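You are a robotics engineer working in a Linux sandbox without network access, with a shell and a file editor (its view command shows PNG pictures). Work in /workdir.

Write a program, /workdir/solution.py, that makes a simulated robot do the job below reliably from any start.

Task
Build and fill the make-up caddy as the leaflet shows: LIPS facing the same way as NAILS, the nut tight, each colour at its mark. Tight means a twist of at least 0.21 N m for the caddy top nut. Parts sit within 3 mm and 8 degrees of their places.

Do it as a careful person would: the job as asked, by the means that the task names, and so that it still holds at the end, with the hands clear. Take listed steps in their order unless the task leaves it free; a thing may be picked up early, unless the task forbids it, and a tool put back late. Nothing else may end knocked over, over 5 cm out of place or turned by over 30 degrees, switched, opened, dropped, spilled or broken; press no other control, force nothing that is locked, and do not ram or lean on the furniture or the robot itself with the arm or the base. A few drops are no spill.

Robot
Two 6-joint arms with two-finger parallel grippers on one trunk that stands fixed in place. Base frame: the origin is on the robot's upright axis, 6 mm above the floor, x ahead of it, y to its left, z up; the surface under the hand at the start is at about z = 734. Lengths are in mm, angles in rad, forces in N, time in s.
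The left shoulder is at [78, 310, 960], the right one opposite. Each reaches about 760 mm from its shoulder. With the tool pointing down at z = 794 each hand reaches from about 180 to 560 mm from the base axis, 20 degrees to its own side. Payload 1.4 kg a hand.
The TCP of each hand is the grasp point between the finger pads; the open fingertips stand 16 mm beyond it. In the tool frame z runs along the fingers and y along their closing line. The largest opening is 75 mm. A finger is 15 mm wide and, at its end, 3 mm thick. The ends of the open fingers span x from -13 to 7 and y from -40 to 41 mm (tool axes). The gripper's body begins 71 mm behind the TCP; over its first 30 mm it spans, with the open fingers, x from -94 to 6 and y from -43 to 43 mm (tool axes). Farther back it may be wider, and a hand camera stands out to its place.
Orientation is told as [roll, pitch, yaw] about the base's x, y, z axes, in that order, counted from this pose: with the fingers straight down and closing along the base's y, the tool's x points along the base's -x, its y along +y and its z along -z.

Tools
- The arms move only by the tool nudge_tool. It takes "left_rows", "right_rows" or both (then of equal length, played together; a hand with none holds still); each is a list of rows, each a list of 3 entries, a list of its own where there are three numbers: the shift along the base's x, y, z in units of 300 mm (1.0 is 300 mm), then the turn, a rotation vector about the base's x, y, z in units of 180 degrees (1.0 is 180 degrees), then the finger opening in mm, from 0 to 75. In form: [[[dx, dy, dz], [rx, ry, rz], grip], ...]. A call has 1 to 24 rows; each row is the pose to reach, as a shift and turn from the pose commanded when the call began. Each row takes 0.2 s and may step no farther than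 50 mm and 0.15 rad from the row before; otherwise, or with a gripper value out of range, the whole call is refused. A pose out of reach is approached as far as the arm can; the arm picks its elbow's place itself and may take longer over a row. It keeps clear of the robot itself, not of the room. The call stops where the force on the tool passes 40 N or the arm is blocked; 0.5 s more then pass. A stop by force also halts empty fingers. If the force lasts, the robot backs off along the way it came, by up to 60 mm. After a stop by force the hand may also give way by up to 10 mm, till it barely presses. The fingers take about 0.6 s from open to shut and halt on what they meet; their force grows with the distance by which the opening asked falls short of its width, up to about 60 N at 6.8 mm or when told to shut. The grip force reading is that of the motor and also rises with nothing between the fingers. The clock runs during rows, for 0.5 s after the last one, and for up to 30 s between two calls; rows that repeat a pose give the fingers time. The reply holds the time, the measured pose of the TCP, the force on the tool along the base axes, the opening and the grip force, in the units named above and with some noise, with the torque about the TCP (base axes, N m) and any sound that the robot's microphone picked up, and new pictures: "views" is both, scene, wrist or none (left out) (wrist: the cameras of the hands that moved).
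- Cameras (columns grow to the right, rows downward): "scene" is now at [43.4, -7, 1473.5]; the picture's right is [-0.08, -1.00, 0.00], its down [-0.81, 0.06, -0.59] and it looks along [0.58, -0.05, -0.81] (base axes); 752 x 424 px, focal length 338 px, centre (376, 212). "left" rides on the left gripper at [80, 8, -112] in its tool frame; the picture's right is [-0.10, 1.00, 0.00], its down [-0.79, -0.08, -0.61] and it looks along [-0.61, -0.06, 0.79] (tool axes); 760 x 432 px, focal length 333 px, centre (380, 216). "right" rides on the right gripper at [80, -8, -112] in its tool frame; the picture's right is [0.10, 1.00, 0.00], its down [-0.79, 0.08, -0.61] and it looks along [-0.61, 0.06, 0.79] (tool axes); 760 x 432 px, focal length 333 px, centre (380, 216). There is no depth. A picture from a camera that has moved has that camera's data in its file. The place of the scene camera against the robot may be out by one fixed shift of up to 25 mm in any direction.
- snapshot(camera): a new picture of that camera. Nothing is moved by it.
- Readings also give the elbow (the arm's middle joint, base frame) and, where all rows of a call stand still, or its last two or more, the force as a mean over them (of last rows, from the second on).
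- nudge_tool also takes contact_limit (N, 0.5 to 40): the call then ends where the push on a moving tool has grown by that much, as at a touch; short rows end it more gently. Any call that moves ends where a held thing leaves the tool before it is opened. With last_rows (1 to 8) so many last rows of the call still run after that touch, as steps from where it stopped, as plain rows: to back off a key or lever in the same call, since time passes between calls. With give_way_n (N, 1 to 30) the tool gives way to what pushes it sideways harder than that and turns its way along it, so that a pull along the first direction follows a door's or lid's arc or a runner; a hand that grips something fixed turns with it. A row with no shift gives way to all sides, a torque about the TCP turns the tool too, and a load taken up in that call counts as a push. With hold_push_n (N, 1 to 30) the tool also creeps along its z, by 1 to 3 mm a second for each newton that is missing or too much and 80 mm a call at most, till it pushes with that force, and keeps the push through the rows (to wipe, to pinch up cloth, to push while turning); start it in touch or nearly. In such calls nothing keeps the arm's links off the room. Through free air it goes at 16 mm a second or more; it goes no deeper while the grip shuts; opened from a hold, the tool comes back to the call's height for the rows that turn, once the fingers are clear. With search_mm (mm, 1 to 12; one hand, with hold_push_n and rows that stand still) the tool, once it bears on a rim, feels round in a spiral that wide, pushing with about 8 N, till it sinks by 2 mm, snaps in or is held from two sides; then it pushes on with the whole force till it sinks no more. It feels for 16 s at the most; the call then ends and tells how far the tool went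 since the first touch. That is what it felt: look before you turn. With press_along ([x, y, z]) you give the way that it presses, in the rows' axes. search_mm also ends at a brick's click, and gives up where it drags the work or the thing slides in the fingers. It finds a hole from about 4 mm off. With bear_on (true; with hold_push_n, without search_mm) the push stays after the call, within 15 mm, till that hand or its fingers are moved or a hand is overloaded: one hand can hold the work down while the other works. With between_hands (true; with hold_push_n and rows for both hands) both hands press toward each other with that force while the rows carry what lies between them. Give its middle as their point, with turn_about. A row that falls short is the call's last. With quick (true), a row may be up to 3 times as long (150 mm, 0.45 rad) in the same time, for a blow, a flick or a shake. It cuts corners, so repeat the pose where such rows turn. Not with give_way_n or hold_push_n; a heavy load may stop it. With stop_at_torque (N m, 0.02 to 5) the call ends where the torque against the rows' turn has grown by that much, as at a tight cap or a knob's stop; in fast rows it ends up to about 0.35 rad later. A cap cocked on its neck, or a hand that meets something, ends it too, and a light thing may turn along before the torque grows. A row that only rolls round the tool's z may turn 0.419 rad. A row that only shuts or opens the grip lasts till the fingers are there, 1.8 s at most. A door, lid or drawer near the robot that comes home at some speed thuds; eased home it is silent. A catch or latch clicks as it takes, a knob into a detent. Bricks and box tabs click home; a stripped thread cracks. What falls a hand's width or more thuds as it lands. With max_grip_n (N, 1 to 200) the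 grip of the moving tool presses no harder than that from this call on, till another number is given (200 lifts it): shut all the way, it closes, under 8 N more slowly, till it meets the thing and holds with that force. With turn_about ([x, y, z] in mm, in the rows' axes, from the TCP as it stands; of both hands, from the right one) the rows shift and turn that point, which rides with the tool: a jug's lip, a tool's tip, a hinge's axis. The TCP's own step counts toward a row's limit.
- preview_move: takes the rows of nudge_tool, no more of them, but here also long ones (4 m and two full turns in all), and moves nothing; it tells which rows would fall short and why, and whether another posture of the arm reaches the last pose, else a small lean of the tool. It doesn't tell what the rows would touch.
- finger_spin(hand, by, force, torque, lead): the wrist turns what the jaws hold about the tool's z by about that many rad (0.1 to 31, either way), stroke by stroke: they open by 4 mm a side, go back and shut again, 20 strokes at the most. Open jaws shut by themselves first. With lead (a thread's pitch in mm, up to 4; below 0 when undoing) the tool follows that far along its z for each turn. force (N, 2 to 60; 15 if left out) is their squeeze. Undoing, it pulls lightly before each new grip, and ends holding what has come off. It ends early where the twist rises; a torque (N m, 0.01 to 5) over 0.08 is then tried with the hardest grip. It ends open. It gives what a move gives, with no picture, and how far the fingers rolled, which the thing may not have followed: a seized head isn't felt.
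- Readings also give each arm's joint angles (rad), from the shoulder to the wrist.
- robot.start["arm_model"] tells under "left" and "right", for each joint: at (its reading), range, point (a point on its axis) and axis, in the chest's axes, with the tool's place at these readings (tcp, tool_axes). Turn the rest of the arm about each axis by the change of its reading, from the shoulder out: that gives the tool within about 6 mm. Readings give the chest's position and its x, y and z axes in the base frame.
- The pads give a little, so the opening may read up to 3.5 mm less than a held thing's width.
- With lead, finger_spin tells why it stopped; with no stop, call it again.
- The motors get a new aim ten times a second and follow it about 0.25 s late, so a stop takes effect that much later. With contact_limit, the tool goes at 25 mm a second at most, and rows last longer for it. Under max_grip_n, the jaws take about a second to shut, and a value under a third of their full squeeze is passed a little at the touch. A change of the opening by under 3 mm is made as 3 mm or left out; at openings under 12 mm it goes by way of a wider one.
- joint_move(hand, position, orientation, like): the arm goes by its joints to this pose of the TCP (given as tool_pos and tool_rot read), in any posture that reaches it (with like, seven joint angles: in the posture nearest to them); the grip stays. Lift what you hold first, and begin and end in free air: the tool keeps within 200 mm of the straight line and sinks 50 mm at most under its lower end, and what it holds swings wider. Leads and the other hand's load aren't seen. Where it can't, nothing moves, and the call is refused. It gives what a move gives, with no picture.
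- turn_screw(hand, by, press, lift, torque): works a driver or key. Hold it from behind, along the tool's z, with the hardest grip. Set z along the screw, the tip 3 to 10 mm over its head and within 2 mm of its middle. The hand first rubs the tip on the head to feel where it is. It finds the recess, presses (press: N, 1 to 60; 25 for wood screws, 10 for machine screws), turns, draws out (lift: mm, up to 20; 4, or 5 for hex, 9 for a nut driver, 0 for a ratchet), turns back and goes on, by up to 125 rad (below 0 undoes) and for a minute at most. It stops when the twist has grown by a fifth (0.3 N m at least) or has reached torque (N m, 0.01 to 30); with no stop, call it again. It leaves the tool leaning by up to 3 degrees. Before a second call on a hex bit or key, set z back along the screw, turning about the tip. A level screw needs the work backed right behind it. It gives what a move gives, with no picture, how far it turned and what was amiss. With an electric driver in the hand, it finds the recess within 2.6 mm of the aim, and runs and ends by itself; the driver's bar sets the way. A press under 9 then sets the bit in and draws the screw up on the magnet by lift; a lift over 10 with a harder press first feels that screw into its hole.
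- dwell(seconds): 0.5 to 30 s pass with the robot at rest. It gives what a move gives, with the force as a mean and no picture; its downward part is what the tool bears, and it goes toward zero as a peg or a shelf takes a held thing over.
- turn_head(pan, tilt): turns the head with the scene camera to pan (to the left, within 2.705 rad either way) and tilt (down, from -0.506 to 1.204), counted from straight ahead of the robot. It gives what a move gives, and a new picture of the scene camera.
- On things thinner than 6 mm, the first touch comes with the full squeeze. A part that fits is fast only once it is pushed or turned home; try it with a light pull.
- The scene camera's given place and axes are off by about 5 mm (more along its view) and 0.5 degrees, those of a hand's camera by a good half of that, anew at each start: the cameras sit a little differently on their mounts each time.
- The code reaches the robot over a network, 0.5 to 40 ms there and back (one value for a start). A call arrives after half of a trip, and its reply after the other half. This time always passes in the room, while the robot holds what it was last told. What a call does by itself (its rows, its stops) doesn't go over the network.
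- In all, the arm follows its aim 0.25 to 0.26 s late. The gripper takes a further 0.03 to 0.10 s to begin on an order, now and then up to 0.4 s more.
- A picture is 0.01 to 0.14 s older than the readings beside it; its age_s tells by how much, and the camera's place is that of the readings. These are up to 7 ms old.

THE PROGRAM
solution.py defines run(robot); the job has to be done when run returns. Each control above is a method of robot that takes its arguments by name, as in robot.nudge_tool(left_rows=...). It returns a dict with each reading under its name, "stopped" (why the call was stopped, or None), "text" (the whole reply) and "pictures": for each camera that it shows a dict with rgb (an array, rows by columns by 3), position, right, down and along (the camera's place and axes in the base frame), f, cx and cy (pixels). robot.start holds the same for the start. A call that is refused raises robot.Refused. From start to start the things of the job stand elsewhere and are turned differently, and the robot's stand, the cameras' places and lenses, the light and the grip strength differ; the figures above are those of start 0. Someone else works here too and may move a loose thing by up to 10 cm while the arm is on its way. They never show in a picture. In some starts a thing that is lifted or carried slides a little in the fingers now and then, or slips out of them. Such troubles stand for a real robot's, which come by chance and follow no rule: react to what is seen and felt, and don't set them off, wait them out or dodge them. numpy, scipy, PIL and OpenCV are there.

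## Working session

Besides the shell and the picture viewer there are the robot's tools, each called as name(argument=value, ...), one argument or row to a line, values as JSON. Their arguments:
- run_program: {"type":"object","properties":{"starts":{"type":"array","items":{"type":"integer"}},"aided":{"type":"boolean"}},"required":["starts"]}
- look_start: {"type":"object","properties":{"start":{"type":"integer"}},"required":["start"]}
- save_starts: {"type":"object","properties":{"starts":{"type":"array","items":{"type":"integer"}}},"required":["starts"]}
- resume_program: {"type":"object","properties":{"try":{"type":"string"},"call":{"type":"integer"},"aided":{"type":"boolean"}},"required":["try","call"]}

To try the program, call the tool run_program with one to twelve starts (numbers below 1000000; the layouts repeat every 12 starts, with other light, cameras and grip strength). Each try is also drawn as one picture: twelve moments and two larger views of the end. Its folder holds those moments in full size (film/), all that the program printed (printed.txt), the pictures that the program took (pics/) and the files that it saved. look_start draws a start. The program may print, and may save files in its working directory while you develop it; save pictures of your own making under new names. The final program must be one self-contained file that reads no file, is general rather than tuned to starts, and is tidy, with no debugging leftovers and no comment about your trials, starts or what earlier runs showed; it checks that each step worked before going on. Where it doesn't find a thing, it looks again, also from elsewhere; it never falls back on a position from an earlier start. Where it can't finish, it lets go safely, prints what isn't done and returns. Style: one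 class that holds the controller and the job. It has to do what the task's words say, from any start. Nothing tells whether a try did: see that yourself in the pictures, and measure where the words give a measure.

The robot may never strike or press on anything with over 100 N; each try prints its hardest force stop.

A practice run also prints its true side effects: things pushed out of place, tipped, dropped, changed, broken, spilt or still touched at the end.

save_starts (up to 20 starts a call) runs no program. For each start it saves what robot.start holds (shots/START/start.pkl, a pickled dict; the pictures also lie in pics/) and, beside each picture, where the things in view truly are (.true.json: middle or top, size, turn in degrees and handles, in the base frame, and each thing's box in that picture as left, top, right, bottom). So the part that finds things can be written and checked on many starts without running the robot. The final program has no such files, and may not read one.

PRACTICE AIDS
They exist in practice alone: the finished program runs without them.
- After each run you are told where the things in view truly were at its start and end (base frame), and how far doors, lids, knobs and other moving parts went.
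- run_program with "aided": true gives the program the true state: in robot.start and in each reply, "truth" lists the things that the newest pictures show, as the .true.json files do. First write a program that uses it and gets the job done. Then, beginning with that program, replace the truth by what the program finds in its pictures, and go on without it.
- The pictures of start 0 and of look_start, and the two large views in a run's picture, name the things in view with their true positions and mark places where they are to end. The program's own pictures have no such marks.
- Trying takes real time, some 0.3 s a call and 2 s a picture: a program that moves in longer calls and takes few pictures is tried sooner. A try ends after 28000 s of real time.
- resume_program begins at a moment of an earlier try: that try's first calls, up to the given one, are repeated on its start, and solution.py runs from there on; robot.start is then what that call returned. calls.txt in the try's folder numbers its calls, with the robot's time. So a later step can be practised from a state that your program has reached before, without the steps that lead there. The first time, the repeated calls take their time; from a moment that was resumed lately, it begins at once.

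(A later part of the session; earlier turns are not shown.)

```bash
cd /workdir; cat dev/src/p6.py dev/src/p7.py dev/src/p8.py
```

```text
    # ------------------------------------------------------------ fine moves

    def commands_for(self, arm, poses):
        commands = [None if pose is None else self.solve(arm, pose, -0.04) for pose in poses]
        if any(q is None for q in commands):
            raise RuntimeError("a place is out of reach")
        return [np.clip(q, *JOINT_RANGE) for q in commands]

    def push(self, arm, point, force, twist=0.0):
        """What must be added to the command for the tool to bear on a point with a force and a twist about z."""
        wrench = adjoint(arm.shoulder.pose).T @ np.r_[force, np.cross(point, force) + 1000 * twist * UP]
        return wrench @ arm_jacobian(arm.side, self.true_joints(arm)) / 1000 / JOINT_STIFFNESS

    def glide(self, arm, poses, step=6.0):
        """Moves slowly through poses, leading each joint by its friction."""
        path = [arm.q + arm.droop]
        for q in self.commands_for(arm, poses):
            path += self.ramp(arm, path[-1], q, step)
        lead = JOINT_FRICTION * np.tanh((path[-1] - path[0]) / 0.005)
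        commands = self.ramp(arm, arm.command, path[1] + lead, 20) + [q + lead for q in path[2:] + path[-1:] * 2]
        return self.play(arm, commands + path[-1:])

    def shake(self, arm, command, strength=2.2, rows=16):
        """Comes to rest on a command with a fading shake, which frees the joints of their friction."""
        swings = [strength * (1 - i / rows) * (-1) ** (i // 2) for i in range(rows + 1)]
        commands = [command + swing * TREMBLE for swing in swings]
        return self.play(arm, self.ramp(arm, arm.command, commands[0], 25) + commands[1:])

    def settle(self, arm, pose, tolerance, tries=2):
        """Brings the tool to a nearby pose as exactly as the readings tell."""
        for _ in range(tries):
            miss = to_twist(inverse(pose) @ self.pose(arm.tool))
            if norm(miss * [1, 1, 0.6, 60, 60, 60]) < tolerance:
                return
            self.shake(arm, *self.commands_for(arm, [pose]))
            arm.droop = np.clip(0.3 * arm.droop + 0.7 * (arm.command - arm.q), -0.05, 0.05)

    def work(self, arm, point, stages, twist=0.0):
        """Goes through stages (tool pose, force on point, rows), trembling to keep the joints free."""
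        path = [arm.command]
        for pose, force, rows in stages:
            goal = self.commands_for(arm, [pose])[0] + self.push(arm, point, force, twist)
            goal = np.clip(goal, JOINT_RANGE[0] + 0.012, JOINT_RANGE[1] - 0.012)
            path += list(np.linspace(path[-1], goal, 1 + max(rows, len(self.ramp(arm, path[-1], goal, 20))))[1:])
        return self.play(arm, [q + (-1) ** (i // 2) * TREMBLE for i, q in enumerate(path[1:-1])] + path[-1:])

    def column(self, arm, pose, heights):
        """Poses straight over a pose, leaned where the reach requires it."""
        return [self.leaned(arm, shift(z=height) @ pose, margin=0.03) for height in heights]

    def rise(self, arm, height):
        return self.glide(arm, self.column(arm, self.pose(arm.tool), np.linspace(0, height, 6)[1:]), 9)

    def relax(self, arm):
        """Commands the arm to where it is, so that it bears on nothing."""
        self.play(arm, self.ramp(arm, arm.command, arm.q, 8))

    # ------------------------------------------------------------ taking and letting go

    def top_of(self, thing):
        return apply(self.pose(thing), thing.shape.coarse.points)[:, Z].max()

    def headroom(self, arm, pose, thing):
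        """How far the tool must rise from a pose for the fingers to be over a thing."""
        return self.top_of(thing) + 14 - apply(pose, hand_balls(arm.side, 40)[:48, :3])[:, Z].min()

    def nearest_arm(self, point):
        return min(self.arms, key=lambda arm: norm(point - arm.shoulder.pose[:3, 3]))

    def has_moved(self, thing, before, limit):
        points = thing.shape.coarse.points if thing is not self.nut else thing.shape.centre[None]
        return not thing.found or norm(apply(self.pose(thing), points) - apply(before, points), axis=1).max() > limit

    def take(self, arm, thing, grasp):
        """Goes over a thing, looks again, lowers the hand and grips. Tells whether it is held."""
        thing.misses.append((arm, grasp.pose))
        self.engage(arm)
        self.grip(arm, grasp.opening)
        before, (pose, _) = self.pose(thing), self.grasp_pose(arm, thing, self.pose(thing) @ grasp.pose, 0.08)
        height = self.headroom(arm, pose, thing)
        if not self.travel(arm, *self.column(arm, pose, [height + 10])):
            return False
        descent = np.linspace(height, 12 * is_snug(grasp), 6)[1:]
        for heights, tolerance, tries in (([height], 2.0, 2), (descent, 2.5, 4)):
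            self.look(arm)
            pose, _ = self.grasp_pose(arm, thing, self.pose(thing) @ grasp.pose, 0.0)
            if pose is None or self.has_moved(thing, before, 10):
                return False
            poses = self.column(arm, pose, heights)
            self.glide(arm, poses)
            self.settle(arm, poses[-1], tolerance, tries)
        self.look(arm)
        if self.has_moved(thing, before, 12):
            self.rise(arm, height)
            return False
        if is_snug(grasp):
            self.straddle(arm, self.pose(thing) @ grasp.pose)
        self.clasp(arm, thing, grasp)
        if not self.holds(arm):
            self.release(arm, self.table, before, grasp.opening, 5)
            return False
        thing.misses.pop()
        return True

    def straddle(self, arm, pose):
        """Lowers the fingers round a flat thing that all but fills them: first one, which nudges its edge."""
        tip, outward = apply(pose, np.array([0, 37.5, 15])), pose[:3, Y]
        rolled = turn_about(tip, 0.14 * np.cross(UP, outward)) @ pose
        self.work(arm, tip, [(shift(*3 * outward + 8 * UP) @ rolled, 0 * UP, 8),
                             (shift(*3 * outward) @ rolled, -1.2 * UP, 10),
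                             (shift(*-2.5 * outward) @ rolled, -0.6 * UP - 0.5 * outward, 12)])
        self.work(arm, pose[:3, 3], [(shift(*-2.5 * outward) @ pose, -1.5 * UP - 0.5 * outward, 14)])

    def clasp(self, arm, thing, grasp):
        """Shuts the fingers on a thing, which centres it between them."""
        arm.held, arm.grasp = thing, grasp
        self.rehang(thing, arm.tool)
        self.grip(arm, 0)
        thing.pose = shift(y=-(thing.pose @ grasp.pose)[Y, 3]) @ thing.pose
        self.loosen(thing, spread([0.7, 0.5, 0.7, 0.02, 0.015, 0.02], grasp.pose))

    @staticmethod
    def holds(arm):
        return abs(arm.gap - arm.grasp.width + 1) < 3.2

    def release(self, arm, holder, pose, opening, doubt):
        """Lets go of the held thing, which is then near pose on holder, and lifts the hand clear."""
        thing = arm.held
        self.relax(arm)
        self.unclasp(arm, holder, pose, opening, doubt)
        if is_snug(arm.grasp):
            self.glide(arm, [self.pose(arm.tool) @ shift(z=-16)], 3)
        arm.droop = np.zeros(6)
        self.rise(arm, self.headroom(arm, self.pose(arm.tool), thing))

    def unclasp(self, arm, holder, pose, opening, doubt):
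        thing, arm.held = arm.held, None
        self.grip(arm, opening)
        rise, lean = (0.5, 0.003) if holder is self.table else (2.0, 0.02)
        self.put(thing, holder, pose, spread([doubt, doubt, rise, lean, lean, 0.02 + 2 * doubt / thing.shape.size]))
        thing.area = pose[:3, 3], 170

    # ------------------------------------------------------------ the base

    def drag_route(self, place):
        """Places along which the base can slide to place past the trays, or None."""
        pose = self.pose(self.base)
        boxes = self.obstacles(without=self.riders(self.base))
        rim = shape_balls(self.base.shape)[self.base.shape.coarse.points[:, Z] < 3] + [0, 0, 10, 0]
        start, routes = pose[:2, 3], []
        for via in np.vstack([(start + place) / 2] + [ring(radius, *start, corners=24) for radius in (50, 100, 150)]):
            legs = (start, via), (via, place)
            route = np.vstack([np.linspace(a, b, 2 + int(norm(b - a) / 22))[1:] for a, b in legs])
            room = np.array([box_distance(boxes, shift(*point - start) @ pose, rim, 28) for point in route])
            if min(room) > min(5.0, box_distance(boxes, pose, rim) - 1):
                routes.append((norm(via - start) + norm(place - via) + 0.3 * np.sum((28 - room) ** 2), route))
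        return min(routes, key=lambda route: route[0])[1] if routes else None

    def slide_base(self, poses):
        """Slides the base by its post through poses, bearing part of its weight. Tells whether it got hold of it."""
        riders = self.riders(self.base)
        way = self.plan(self.picks(self.base), poses[-1:], self.obstacles(without=riders))
        if way.cost == math.inf or not self.take(way.arm, self.base, way.grasp):
            return False
        arm, pull = way.arm, np.zeros(3)
        hold = inverse(poses[0]) @ self.pose(arm.tool)
        for goal in poses[1:] + poses[-1:] * 2:
            aim = self.leaned(arm, goal @ hold, margin=0.0, most=3)
            force = np.r_[pull[:2], 2.1 + 0.4 * len(riders)]
            if aim is None or not self.work(arm, goal[:3, 3], [(aim, force, 5)], pull[2]):
                break
            now = self.pose(arm.tool) @ inverse(hold)
            pull += np.r_[0.2 * (goal[:2, 3] - now[:2, 3]), 5 * wrap(yaw_of(goal) - yaw_of(now))]
            pull = np.clip(pull, [-10, -10, -1], [10, 10, 1])
        post = self.pose(arm.tool) @ inverse(hold) @ shift(z=hold[Z, 3])
        self.release(arm, self.table, self.on_table(post), 45, 5)
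        self.point_at(arm, self.place_of(self.base), 190)
        self.look(arm)
        return True

    def turn_base(self, angle):
        parts = np.linspace(0, angle, 2 + int(abs(angle) / 0.25))
        return self.tier.parent is not self.base and self.slide_base([self.pose(self.base) @ turn(Z, a) for a in parts])

    def bring_base(self):
        """Slides the base within reach of both hands and turns it to suit the work. Tells whether it moved."""
        before = self.pose(self.base)
        for _ in range(8 if self.tier.parent is not self.base else 0):
            self.locate(self.base)
            pose = self.pose(self.base)
            route = self.work_route()
            if route is not None:
                self.slide_base([pose] + [shift(*point - pose[:2, 3]) @ pose for point in route])
                continue
            angle = self.best_turn([step for step in self.steps if not step.done])
            if abs(angle) < 5 * DEG:
                break
            self.turn_base(angle / math.ceil(abs(angle) / (100 * DEG)))
        return self.has_moved(self.base, before, 10)

    def locate(self, thing):
        """Makes sure that a thing's place is known, if need be by a search with either hand."""
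        if not (thing.found if thing is self.base else self.is_certain(thing)):
            arm = self.nearest_arm(thing.area[0])
            if not self.search(arm, [thing]) and not self.search(self.other(arm), [thing]):
                raise RuntimeError(f"the {thing.name} was not found again")


    # ------------------------------------------------------------ putting parts in

    def offset(self, step):
        """The twist from the nearest of a step's seats to its part."""
        pose = self.relative(step.holder, step.thing)
        return min((to_twist(inverse(seat) @ pose) for seat in step.seats), key=lambda twist: norm(twist[3:]))

    def is_near(self, step, aside, above):
        offset = self.offset(step)
        return norm(offset[:2]) < aside and -4 < offset[Z] < above and norm(offset[3:5]) < 7 * DEG

    def entry(self, step, seat, *where):
        """The tool's pose that has the held part in an entry pose."""
        return self.pose(step.holder) @ seat @ entry_pose(step.thing.kind, *where) @ inverse(step.thing.pose)

    def watch(self, arm, both=False):
        """Looks at the held part and at the base."""
        if not self.holds(arm):
            raise RuntimeError("it slipped out of the fingers")
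        self.loosen(arm.held, spread([0.2, 0.1, 0.2, 0.004, 0.008, 0.004], arm.grasp.pose))
        self.loosen(self.base, spread([0.3, 0.3, 0, 0, 0, 0.003]))
        for each in [arm, self.other(arm)][:1 + both]:
            self.look(each)

    def lift(self, arm):
        self.rise(arm, 30)
        self.watch(arm)

    def approach(self, arm, pose):
        """Stops high over a tool pose for a look. A divider is turned so that the other hand sees its face."""
        eye, boxes, flat = inverse(self.pose(self.other(arm).camera)), self.obstacles(arm), arm.held in self.dividers
        height = max(map(self.top_of, self.riders(self.base))) + 12 - (pose @ arm.held.pose)[Z, 3]
        for yaw in (0, 30, -30, 50, -50, 75, -75) if height > 15 else ():
            high = self.leaned(arm, shift(z=height) @ turn_about(pose[:3, 3], yaw * DEG * UP) @ pose)
            if (high is not None and not (flat and edge_on(eye @ high @ arm.held.pose, 0.45))
                    and box_distance(boxes, high, self.load_balls(arm)) > 5):
                self.travel(arm, high)
                self.watch(arm, both=flat)
                return

    def hover(self, arm, step, seat, signs, tolerance):
        """Brings the held part just over the mouth of its seat. Tells whether it got there."""
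        self.locate(self.base)
        self.engage(arm)
        depth, before = ENTRIES[step.thing.kind][0], self.pose(self.base)
        self.approach(arm, self.entry(step, seat, signs, depth + 32))
        if self.has_moved(self.base, before, 12):
            return False
        arrived = self.travel(arm, self.leaned(arm, self.entry(step, seat, signs, depth + 32, 0, 1), margin=0.03))
        self.watch(arm, both=True)
        if not arrived or self.has_moved(self.base, before, 12):
            return False
        self.glide(arm, [self.entry(step, seat, signs, depth + 6, 1, 1)])
        for _ in range(3):
            self.settle(arm, self.entry(step, seat, signs, depth + 5, 1, 1), tolerance)
            self.watch(arm)
            aim = self.entry(step, seat, signs, depth + 5, 1, 1) @ step.thing.pose
            if norm(self.place_of(step.thing)[:2] - aim[:2, 3]) < tolerance:
                break
        return self.base.found

    def press_home(self, arm, step, seat, force):
        """Presses the held part down into its seat, rocking it all round."""
        pose, point = self.entry(step, seat, (0, 0), 0), self.place_of(step.thing)
        stages = [(pose, np.r_[way, -force], 4) for way in ring(1.5, corners=4)]
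        self.work(arm, point, stages + [(pose, -force * UP, 4), (pose, -2 * UP, 4)])

    def insert(self, arm, step, seat):
        """Leads a corner of the held part into its seat, rights it, presses it home and lets go if it sits."""
        depth, corner, _, _, nudge = ENTRIES[step.thing.kind]
        for attempt in range(6):
            corners = self.corners(arm, step.thing.kind, self.pose(step.holder) @ seat, inverse(step.thing.pose),
                                   arm.gap, self.obstacles())
            signs = np.array(corners[attempt % len(corners)][1])
            if not self.hover(arm, step, seat, signs, 1.5):
                continue
            axes = self.pose(step.holder) @ seat
            aside = axes[:3, :2] @ (signs * nudge)
            stages = [((depth - 3, 1, 1), -1.2 * UP, 10), ((depth - 4, 0, 1), aside - 1.5 * UP, 14),
                      ((depth - 6, 0, 0), aside - 2 * UP, 14), ((0, 0, 0), -3 * UP, 10)]
            self.work(arm, apply(axes, np.r_[signs * corner, depth]),
                      [(self.entry(step, seat, signs, *place), force, rows) for place, force, rows in stages])
            for force, aside, above in ((6, 2.5, 2.2), (14, 3.5, 5.5)):
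                if self.is_near(step, 5, depth - 3):
                    self.press_home(arm, step, seat, force)
                self.watch(arm)
                if self.is_near(step, aside, above):
                    self.release(arm, step.holder, self.pose(step.holder) @ seat, arm.grasp.width + 10, 0.4)
                    return True
                if not self.is_near(step, 4, depth - 3):
                    break
            self.relax(arm)
            self.rise(arm, depth + 15 - self.offset(step)[Z])
        return False

    # ------------------------------------------------------------ the nut

    def orbit(self, arm, pose):
        """Commands that carry a tool pose clockwise round the post, as far as the wrist allows."""
        post = self.pose(self.base)
        middle = self.heading(arm, post[:3, 3]) - yaw_of(pose @ DOWN)
        commands = [self.solve(arm, post @ turn(Z, middle + angle) @ inverse(post) @ pose, 0.1)
                    for angle in np.linspace(1.7, -1.7, 25)]
        runs = [list(run) for lacking, run in groupby(commands, lambda q: q is None) if not lacking]
        if max(map(len, runs), default=0) < 5:
            raise RuntimeError("the post is out of reach")
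        return np.array(max(runs, key=len))

    def start_nut(self, arm, step):
        """Sets the held nut on the stud. Tells whether it sank onto the thread."""
        for _ in range(6):
            first = self.tool_at(arm, self.orbit(arm, self.entry(step, step.seats[0], (0, 0), 15))[0])
            seat = shift(z=NUT_SEAT) @ turn(Z, yaw_of(inverse(self.pose(self.base)) @ first @ self.nut.pose))
            if not self.hover(arm, step, seat, (0, 0), 1.2):
                continue
            for sway in ([(0, 0)] * 3, ring(1, corners=6)):
                pose = self.entry(step, seat, (0, 0), 8)
                self.work(arm, self.place_of(self.nut), [(pose, np.r_[way, -1.5], 4) for way in [*sway, (0, 0)]])
                self.watch(arm)
                if self.is_near(step, 2.5, 10):
                    return True
            self.rise(arm, 15)
        return False

    def resists(self, arm):
        """Inches the nut on while it bites, leaning on it so that the base holds. Tells whether it came tight."""
        pose, place = self.tool_at(arm, arm.q + arm.droop), self.place_of(self.nut)
        for angle in np.arange(0.085, 0.9, 0.055):
            goal = self.solve(arm, turn_about(place, -angle * UP) @ pose)
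            if goal is None:
                break
            goal = goal + self.push(arm, place, -5 * UP)
            self.play(arm, self.ramp(arm, arm.command, goal, 6) + [goal] * 2)
            if not (self.holds(arm) and BITING_TWIST < arm.twist < FULL_TWIST):
                break
        return self.holds(arm) and arm.twist > TIGHT_TWIST

    def stroke(self, arm, step, commands):
        """Turns the held nut along commands. Tells whether it came tight."""
        commands = commands + self.push(arm, self.place_of(self.nut), -2 * UP)
        while len(commands) > 1 and self.holds(arm):
            rows = self.ramp(arm, arm.command, commands[1], 44) + list(commands[2:])
            ran = self.play(arm, rows[:24], stop_at_torque=0.33)
            if self.holds(arm) and (not ran or self.offset(step)[Z] < 1.5) and self.resists(arm):
                return True
            commands = commands[len(commands) if ran else 1 + norm(commands - arm.q, axis=1).argmin():]
        return False

    def tighten(self, arm, step):
        """Turns the held nut down, stroke by stroke, and lets go. Tells whether it came tight."""
        upright = grasps("nut")[0]
        commands = self.orbit(arm, self.entry(step, step.seats[0], (0, 0), self.offset(step)[Z]))
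        for strokes_left in range(40, -1, -1):
            tight = self.stroke(arm, step, commands)
            on_post = self.pose(self.base) @ shift(z=NUT_SEAT + np.clip(self.offset(step)[Z], 0, 8))
            if tight or not strokes_left:
                self.release(arm, self.base, on_post, 46, 0.3)
                self.loosen(self.base, spread([3, 3, 0, 0, 0, 0.15]))
                return tight
            self.unclasp(arm, self.base, on_post, 46, 0.3)
            commands = self.orbit(arm, on_post @ upright.pose)
            back = commands[:1 + norm(commands - arm.q, axis=1).argmin():2][::-1]
            self.play(arm, self.ramp(arm, arm.command, back[0], 40) + list(back[1:]), quick=True)
            self.shake(arm, back[-1], 2.0, 8)
            self.look(arm)
            if not self.base.found:
                self.rise(arm, 40)
                return False
            commands = self.orbit(arm, self.pose(self.base) @ shift(z=self.nut.pose[Z, 3]) @ upright.pose)
            spin = turn(Z, yaw_of(self.relative(self.nut, arm.tool) @ DOWN))
            self.clasp(arm, self.nut, Record(pose=spin @ upright.pose, width=upright.width))
            if not self.holds(arm):
                raise RuntimeError("it came off the post")
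```

```bash
cd /workdir; cat dev/src/p9.py dev/src/p5.py
```

```text
    # ------------------------------------------------------------ setbacks

    def free_spots(self, thing, stances):
        """Poses for a thing on bare table, the handiest first."""
        radius, boxes, table = thing.shape.size / 2, self.obstacles(without=[thing]), self.pose(self.table)
        disc = np.c_[level(np.vstack([ring(radius - 5), ring(radius / 2)]), 12), np.zeros(32)]
        left, right = (self.place_of(tray)[Y] for tray in self.trays)

        def cost(spot):
            crowded = norm(spot[:3, 3] - self.place_of(self.base)) < 155 + radius
            return (min(abs(norm(spot[:2, 3] - arm.shoulder.pose[:2, 3]) - 380) for arm in self.arms)
                    + 0.3 * norm(spot[:3, 3] - self.place_of(thing)) + 100 * crowded
                    - 8 * box_distance(boxes, shift(z=18) @ spot, disc))

        spots = [table @ shift(x, y) for x, y in product(range(270, 601, 30), np.arange(right, left, 30))]
        spots = sorted((spot for spot in spots if box_distance(boxes, spot, disc) > 11), key=cost)
        rests = [shift(*-apply(stance, thing.shape.centre)[:2]) @ resting(thing.shape, stance) for stance in stances]
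        return [spot @ turn(Z, yaw * DEG) @ rest
                for spot, yaw, rest in product(spots[:6] + spots[6::1 + len(spots) // 16], range(0, 360, 20), rests)]

    def landing(self, thing, spot, hold):
        """The tool's pose for letting go at a spot. The nut may tip the last bit, to keep the hand off the table."""
        pose = spot @ hold
        if thing is self.nut and tilt_of(pose @ DOWN) > 30 * DEG:
            righting = 13 * DEG * unit(np.cross(UP, pose[:3, Z]))
            pose = shift(z=2) @ turn_about(apply(spot, thing.shape.centre), righting) @ pose
        tips = apply(pose, level(rectangle(11, min(thing.shape.size, 80), 1.5), 16))
        return shift(z=max(0.0, self.place_of(self.table)[Z] + 2 - tips[:, Z].min())) @ pose

    def landings(self, arm, thing, hold, width, spots):
        """The spots where a thing can be let go from a hold, as (cost, number), the best first."""
        boxes, poses = self.obstacles(without=[thing]), [self.landing(thing, spot, hold) for spot in spots]
        costs = [(self.effort(arm, pose, boxes, min(width + 12, 75)) + 2 * k / len(spots), k)
                 for k, pose in enumerate(poses)
                 if pose[Z, Z] < -0.35 and self.solve(arm, shift(z=30) @ pose, 0.1) is not None]
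        return sorted(entry for entry in costs if entry[0] < math.inf)

    def set_down(self, arm, spots):
        """Puts the held thing down on the handiest of the spots. Tells whether one was in reach."""
        thing = arm.held
        options = self.landings(arm, thing, inverse(thing.pose), arm.gap, spots)
        if not options:
            return False
        spot = spots[options[0][1]]

        def over(height):
            return self.column(arm, self.landing(thing, spot, inverse(thing.pose)), [height])[0]

        self.engage(arm)
        self.travel(arm, over(25))
        self.watch(arm)
        self.glide(arm, [over(6)])
        self.settle(arm, over(6), 1.5)
        self.watch(arm)
        self.work(arm, spot[:3, 3], [(over(0), -1.8 * UP, 14)])
        self.release(arm, self.table, spot, arm.grasp.width + 12, 2)
        thing.found = False
        return True

    def lose(self, thing):
        """Notes that a thing has fallen somewhere near its last place."""
        thing.area = self.place_of(thing), 220
        thing.found = thing.known = False
        self.put(thing, self.table, self.pose(thing), spread(np.zeros(6)))

    def free_hands(self):
        for arm in self.arms:
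            thing = arm.held
            if thing and not self.holds(arm):
                arm.held = None
                self.lose(thing)
            elif thing:
                attitude = shift(*-thing.pose[:3, 3]) @ thing.pose
                as_held = [pointing((0, 0, 0), 0, tilt * DEG) @ attitude for tilt in (0, 30, 55)]
                if not any(self.set_down(arm, self.free_spots(thing, stances))
                           for stances in ([IDENTITY], lying(thing.kind), as_held)):
                    raise RuntimeError("there is no place to set it down")

    def helps(self, step, spot, at_once):
        """Whether a part at a spot could be righted further or, if it stands, be taken (to its seat at once)."""
        picks = self.picks(step.thing, spot)
        if has_fallen(spot):
            return sum(tilt_of(grasp.pose @ DOWN) < tilt_of(spot) - 35 * DEG for _, _, grasp in picks) > 3
        if at_once:
            return self.way_in(step, picks).cost < 2 * AWKWARD
        return any(cost < 1.5 * AWKWARD for cost, _, _ in picks)

    def way_in(self, step, picks):
        goals = [self.pose(step.holder) @ seat for seat in step.seats]
        return self.plan(picks, goals, self.obstacles(without=[step.thing]), step.thing.kind)

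    def restage(self, step, picks):
        """Moves a part to where it can be taken in a better way. Tells whether there is such a place."""
        thing, distinct = step.thing, {}
        for cost, arm, grasp in picks:
            distinct.setdefault((arm.name, grasp.width, *grasp.pose[:3, :3].round(2).flat), (cost, arm, grasp))
        fallen = has_fallen(self.pose(thing))
        for stances in ([IDENTITY], lying(thing.kind), [DOWN] * (thing is self.nut))[:3 if fallen else 1]:
            spots, ways = self.free_spots(thing, stances), {}
            options = ([(cost + more, number, arm, grasp)
                        for more, number in self.landings(arm, thing, grasp.pose, grasp.width, spots)]
                       for cost, arm, grasp in distinct.values())
            for _, number, arm, grasp in sorted(sum(islice(filter(None, options), 25), []), key=lambda way: way[0]):
                ways.setdefault(number, (arm, grasp))
            for at_once, (number, (arm, grasp)) in product((True, False)[:1 + fallen], islice(ways.items(), 80)):
                if self.helps(step, spots[number], at_once):
                    if self.take(arm, thing, grasp):
                        self.lift(arm)
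                        self.set_down(arm, spots[number:number + 1])
                    return True
        return False

    def shove(self, thing):
        """Draws a part that cannot be gripped to where it can. Tells whether there is a way to."""
        pose, boxes, balls = self.pose(thing), self.obstacles(without=[thing]), shape_balls(thing.shape)
        top = np.r_[apply(pose, thing.shape.centre)[:2], self.top_of(thing)]
        tools = [(arm, pointing(top, yaw * DEG, tilt * DEG) @ shift(-2, 0, -16), tilt / 30)
                 for arm, yaw, tilt in product(self.arms, range(0, 360, 20), range(-30, 61, 15))]
        room, best = min(5.0, box_distance(boxes, shift(z=8) @ pose, balls) - 1), Record(gain=len(self.picks(thing)))
        for way in np.vstack([ring(distance, corners=12) for distance in (35, 80)]):
            moves = [shift(*share * way) for share in np.linspace(0, 1, 5)]
            if min(box_distance(boxes, shift(z=8) @ move @ pose, balls) for move in moves) > room:
                costs = [cost + sum(self.effort(arm, move @ tool, boxes, 0) for move in moves[::2])
                         for arm, tool, cost in tools]
                gain = len(self.picks(thing, moves[-1] @ pose)) if min(costs) < math.inf else 0
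                if gain > best.gain:
                    best = Record(gain=gain, start=tools[np.argmin(costs)][:2], move=moves[-1])
        if hasattr(best, "move"):
            self.drag(*best.start, thing, best.move)
        return hasattr(best, "move")

    def drag(self, arm, tool, thing, move):
        """Presses the shut fingertips on a thing and slides it along."""
        tip = apply(tool, 16 * UP)
        self.engage(arm)
        self.grip(arm, 0)
        if self.travel(arm, *self.column(arm, tool, [15])):
            self.glide(arm, [shift(z=4) @ tool])
            self.work(arm, tip, [(tool, -3 * UP, 8), (move @ tool, -3 * UP + 2 * unit(move[:3, 3]), 16)])
            self.relax(arm)
            self.rise(arm, 30)

    def dislodge(self, thing):
        """Shoves a part that no grip suits, or turns the base under it. It is then looked for afresh."""
        centre = apply(self.pose(thing), thing.shape.centre)
        thing.duds.append(centre)
        moved = self.shove(thing) or self.support(thing, centre[None])[0] == BASE_TOP and self.turn_base(QUARTER)
        self.lose(thing)
        if not moved:
            raise RuntimeError("it cannot be taken where it seems to be")

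    # ------------------------------------------------------------ the job

    def sits(self, step):
        """Checks by eye that a part is in its seat; if it is not seen there at all, it counts as fallen."""
        thing, arm, seen = step.thing, next(arm for arm in self.arms if arm.busy), False
        for eye, yaw in ((arm, None), (self.other(arm), None), (arm, 0), (arm, 60), (arm, -60)):
            if yaw is None or self.point_at(arm, self.place_of(thing), 170, yaw * DEG):
                self.loosen(thing, spread([1, 1, 2, 0.04, 0.04, 0.02]) * (yaw is not None))
                self.look(eye)
                self.locate(self.base)
                seen |= self.in_sight(thing)
                if (self.in_sight(thing) and self.is_near(step, 2.5, 2.8)
                        and not (thing in self.dividers and edge_on(thing.fit.pose))):
                    return True
        if not seen:
            self.lose(thing)
        return False

    def attempt(self, step, last):
        """Tries a step once, or prepares it. Tells whether the step is done."""
        thing = step.thing
        self.free_hands()
        self.locate(self.base)
        self.locate(thing)
        picks = self.picks(thing)
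        way = self.way_in(step, picks)
        awkward = picks and way.cost > picks[0][0] + AWKWARD
        if awkward and not (last or has_fallen(self.pose(thing))) and self.bring_base():
            return False
        if way.cost > 3 * AWKWARD and self.restage(step, picks):
            return False
        if way.cost == math.inf:
            self.dislodge(thing)
            return False
        on_post = thing is self.nut and thing.parent is self.base
        if not self.take(way.arm, thing, way.grasp):
            return False
        if not on_post:
            self.lift(way.arm)
        if thing is self.nut:
            return (on_post or self.start_nut(way.arm, step)) and self.tighten(way.arm, step) and self.sits(step)
        return self.insert(way.arm, step, step.seats[way.goal]) and self.sits(step)

    def complete(self, step):
        troubles = []
        for count in range(20):
            try:
                step.done = self.attempt(step, count % 4 == 3)
            except RuntimeError as trouble:
                troubles.append(str(trouble))
                if troubles.count(str(trouble)) > 3:
                    raise RuntimeError(f"{step.thing.name}: {trouble}") from None
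            if step.done:
                return
        raise RuntimeError(f"the {step.thing.name} could not be put in")

    def run(self):
        try:
            self.survey()
            self.steps = self.list_steps()
            self.bring_base()
            for step in self.steps:
                self.complete(step)
            print("The caddy is built and filled.")
        except (RuntimeError, self.robot.Refused) as trouble:
            missing = ", ".join(step.thing.name for step in self.steps if not step.done)
            print(f"Stopped: {trouble}. Not done: {missing or 'all steps'}.")
        try:
            self.free_hands()
            for arm in self.arms:
                if arm.busy:
                    self.park(arm)
        except (RuntimeError, self.robot.Refused) as trouble:
            print(f"The hands could not be cleared: {trouble}.")


def run(robot):
    CaddyBuilder(robot).run()
    # ------------------------------------------------------------ finding

    def survey_table(self):
        """Raises the hands out of the scene camera's view, and finds the base and the trays with it."""
        large = [self.base] + self.trays
        for thing in large:
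            thing.area = np.array([500.0, 0, 740]), 700
        for arm in self.arms:
            self.play(arm, self.ramp(arm, arm.command, np.r_[-arm.side * arm.rest, RAISED], 45))
        for pan, tilt in ((0, 1.0), (-0.3, 0.95), (0.3, 0.95), (0, 0.8), (0, 1.15)):
            picture = self.robot.turn_head(pan=pan, tilt=tilt)["pictures"]["scene"]
            self.put(self.scene, None, camera_pose(picture), spread([12, 12, 14, 0.01, 0.01, 0.01]))
            view = self.picture()
            for thing in sorted(large, key=lambda thing: not thing.found):
                if not (thing.found and self.sees(view, thing)):
                    self.hunt(view, thing, 0.74)
            self.trays.sort(key=lambda tray: -self.place_of(tray)[Y])
            if all(thing.found for thing in large):
                return
        raise RuntimeError("the base or a tray was not found")

    @staticmethod
    def is_certain(thing):
        """Whether a thing was seen well twice, and which of its ends is which."""
        return thing.found and thing.sightings >= 2 and thing.ends > 12

    def search(self, arm, things):
        """Looks round the things' area, and then farther afield, till each is certain."""
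        views = [(0, 0, 220, 0), (0, 0, 200, 45), (0, 0, 200, -45), (-70, 0, 170, 25), (-70, 0, 170, -25),
                 (70, 0, 170, 25), (70, 0, 170, -25), (0, 0, 170, 80), (0, 0, 170, -80), (0, 110, 220, 10),
                 (0, -110, 220, -10), (-140, 0, 220, 0), (0, 0, 260, 30), (0, 0, 260, -30)]
        self.engage(arm)
        if not arm.held:
            self.grip(arm, 75)
        for count, (x, y, distance, yaw) in enumerate(views):
            wanted = [thing for thing in things if not self.is_certain(thing)]
            if not wanted:
                break
            for thing in wanted:
                thing.area = thing.area[0], min(thing.area[1] + 25 * (count > 2), 330)
            middle = self.place_of(things[0]) if len(things) == 1 and things[0].found else wanted[0].area[0]
            point = np.r_[middle[:2] + [x, y], self.place_of(self.table)[Z] + 40]
            if self.point_at(arm, point, distance, yaw * DEG):
                self.look(arm)
        return all(thing.found for thing in things)

    def calibrate_arm(self, arm):
        """Learns an arm's errors from looking at the base from several sides."""
        middle = self.place_of(self.base) + BASE_TOP * UP
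        self.engage(arm)
        self.point_at(arm, middle, 260)
        self.calibrate_camera(arm)
        good = 0
        for distance, yaw in ((260, 0), (210, 50), (210, -50), (300, 25), (300, -25), (350, 0)):
            if good < 3 and self.point_at(arm, middle, distance, yaw * DEG):
                good += self.sees(self.picture(arm), self.base)
        if not good:
            raise RuntimeError(f"the {arm.name} hand's camera does not find the base")

    def name_lipsticks(self):
        """Gives each lipstick the colour that suits it best beside the others."""
        tints = np.float32([[np.median(thing.tints or [np.ones(3)], axis=0) for thing in self.lipsticks]])
        seen, typical = cv2.cvtColor(tints, cv2.COLOR_RGB2HSV)[0][:, None], np.array(list(LIPSTICK_TINTS.values()))
        cost = (np.abs(wrap(seen[..., 0] - typical[:, 0], 360)) / 8 + np.abs(seen[..., 1] - typical[:, 1]) / 0.12
                + np.abs(np.log(seen[..., 2] / typical[:, 2])) / 0.35)
        for thing, column in zip(self.lipsticks, linear_sum_assignment(cost)[1]):
            thing.colour = list(LIPSTICK_TINTS)[column]
            thing.name = f"{thing.colour} lipstick"

    def survey(self):
        self.survey_table()
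        loads = [self.dividers + [self.tier, self.nut], self.lipsticks + self.varnishes]
        for arm, tray in zip(self.arms, self.trays):
            self.fences.append(fences(self.pose(tray), arm.side))
            arm.rest = arm.side * max(arm.side * arm.rest, arm.side * self.heading(arm, self.place_of(tray)))
        for arm, tray, things in list(zip(self.arms, self.trays, loads))[::-1]:
            self.calibrate_arm(arm)
            for thing in things:
                thing.area = self.place_of(tray), 200 if thing is self.tier else 160
            if not self.search(arm, things):
                raise RuntimeError("not found: " + ", ".join(thing.name for thing in things if not thing.found))
            self.put(tray, self.table, self.on_table(self.pose(tray)), spread(np.zeros(6)))
        self.name_lipsticks()

    # ------------------------------------------------------------ planning

    def effort(self, arm, pose, boxes, opening):
        """What speaks against a tool pose: joints near their ends, and little room round the hand."""
        q = None if pose is None else self.solve(arm, pose)
        if q is None or norm(pose[:2, 3] - self.other(arm).shoulder.pose[:2, 3]) < 285:
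            return math.inf
        room = box_distance(boxes, pose, hand_balls(arm.side, round(opening)), 14)
        strain = np.maximum(0, 1 - np.minimum(q - JOINT_RANGE[0], JOINT_RANGE[1] - q) / 0.4)
        return 3 * strain @ strain + ((14 - room) / 6) ** 2 if room > 1.5 else math.inf

    def grasp_pose(self, arm, thing, exact, margin=0.1):
        """The tool's pose nearest to the exact one of a grasp, and the lean between them."""
        pose = self.leaned(arm, exact, margin=margin, most=9 if thing.kind in ("divider", "tier") else 0)
        return pose, 0.0 if pose is None else norm(to_twist(inverse(exact) @ pose)[3:])

    def picks(self, thing, at=None, gone=()):
        """The ways to pick a thing up where it is (or at a pose), as (cost, arm, grasp), the best first."""
        boxes, at, ways = self.obstacles(without=[thing, *gone]), self.pose(thing) if at is None else at, []
        own = gather_boxes([(IDENTITY, thing.shape.boxes)])
        options = grasps(thing.kind) + (low_grasps(thing.kind) if has_fallen(at) and thing.kind in LOW_GRIPS else [])
        near = [arm for arm in self.arms if norm(at[:2, 3] - arm.shoulder.pose[:2, 3]) < 730]
        for arm, grasp in product(near, options):
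            pose, lean = self.grasp_pose(arm, thing, at @ grasp.pose)
            cost = grasp.cost + lean / (2 * DEG) + self.effort(arm, pose, boxes, grasp.opening)
            shut = hand_balls(arm.side, round(grasp.width + 2))
            if (cost < math.inf and box_distance(own, grasp.pose, shut[shut[:, 3] > 0]) > 5
                    and box_distance(boxes, pose, shut) > 0.5):
                cost += sum(used is arm and np.trace(inverse(hold) @ grasp.pose) > 3.8 for used, hold in thing.misses)
                ways.append((cost, arm, grasp))
        return sorted(ways, key=lambda way: way[0])

    def plan(self, picks, goals, boxes, entering=None):
        """The cheapest pick that can also be set down at one of the goals, or led into it as a kind of part."""
        best = Record(cost=math.inf)
        for cost, arm, grasp in picks:
            if cost >= best.cost:
                break
            for number, goal in enumerate(goals):
                total = cost + self.effort(arm, goal @ grasp.pose, boxes, grasp.width + 8)
                if total < best.cost and entering:
                    total += self.corners(arm, entering, goal, grasp.pose, grasp.width, boxes)[0][0]
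                if total < best.cost and self.solve(arm, shift(z=35) @ goal @ grasp.pose, 0.1) is not None:
                    best = Record(cost=total, arm=arm, grasp=grasp, goal=number)
        return best

    def corners(self, arm, kind, goal, hold, width, boxes):
        """The corners of a seat that a part can be led into, as (cost, signs), the handiest first."""
        depth, ways = ENTRIES[kind][0], [(20.0, (0, 0))]
        for signs in product((1, -1), repeat=2) if any(ENTRIES[kind][1]) else [(0, 0)]:
            cost = sum(self.effort(arm, goal @ entry_pose(kind, signs, height, back, 1) @ hold, boxes, width)
                       for height, back in ((depth - 6, 0), (depth + 32, 1)))
            ways.append((cost / 4 + 6 * (kind == "divider" and signs[X] < 0), signs))
        ways = sorted(way for way in ways if way[0] < math.inf)
        return ways[:-1] or ways

    def list_steps(self):
        """The leaflet's steps. Seats are the equally good poses of a part on its holder."""
        def step(thing, holder, seat):
            seats = [seat @ turn(Z, 2 * math.pi * k / thing.shape.turns) for k in range(thing.shape.turns)]
            return Record(thing=thing, holder=holder, seats=[seat] if thing is self.tier else seats, done=False)

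        named = {thing.name: thing for thing in self.things}
        self.dividers.sort(key=lambda thing: self.place_of(thing)[X])
        return ([step(thing, self.base, turn(Z, k * QUARTER) @ shift(50, 0, SLOT_FLOOR))
                 for k, thing in zip((0, 2, 1, 3), self.dividers)]
                + [step(named[colour + " varnish"], self.base, shift(*at, VARNISH_FLOOR))
                   for colour, at in VARNISH_POCKETS.items()]
                + [step(self.tier, self.base, shift(z=TIER_SEAT)), step(self.nut, self.base, shift(z=NUT_SEAT))]
                + [step(named[colour + " lipstick"], self.tier, shift(*at, LIPSTICK_FLOOR))
                   for colour, at in LIPSTICK_POCKETS.items()])

    def work_route(self):
        """The base's route to a place near both shoulders with room to turn, or None if it is well placed."""
        boxes = self.obstacles(without=self.riders(self.base))
        disc = np.c_[level(ring(141, corners=48), 12), np.zeros(48)]
        left, right = (arm.shoulder.pose[:2, 3] for arm in self.arms)

        def cost(place, margin=11.0):
            room = box_distance(boxes, self.pose(self.table) @ shift(*place), disc)
            return (max(norm(place - left) + 40, norm(place - right)) + 1.2 * max(0, 345 - place[X])
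                    + 2 * max(0, 300 - place[X]) + 100 * max(0.0, margin - room))

        here = self.place_of(self.base)[:2]
        for place in sorted(np.array(list(product(range(270, 500, 10), range(-300, 301, 10)))), key=cost):
            if cost(here, 2.0) < cost(place) + 35:
                break
            route = self.drag_route(place)
            if route is not None:
                return route
        return None

    def best_turn(self, steps):
        """The turn of the base that suits these steps best, the first above all."""
        now, riders, options = self.pose(self.base), self.riders(self.base), []
        parts = [step.thing for step in steps]
        picks = [self.picks(thing, gone=parts[:k]) for k, thing in enumerate(parts)]
        for angle in np.arange(-180, 180, 15) * DEG:
            pose = now @ turn(Z, angle)
            groups = [(pose @ self.relative(self.base, thing), thing.shape.boxes) for thing in riders]
            moved, costs = list(riders), []
            for step, ways in zip(steps, picks):
                holder = pose @ shift(z=TIER_SEAT if step.holder is self.tier else 0)
                moved.append(step.thing)
                boxes = self.obstacles(without=moved, extra=groups)
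                way = self.plan(ways, [holder @ seat for seat in step.seats], boxes, step.thing.kind)
                costs.append(min(way.cost - ways[0][0], 9) if ways else 0)
                groups.append((holder @ step.seats[0], step.thing.shape.boxes))
            options.append((sum(costs) + costs[0] + 100 * (costs[0] > AWKWARD) + 1.5 * abs(angle), angle))
        return min(options)[1]
```

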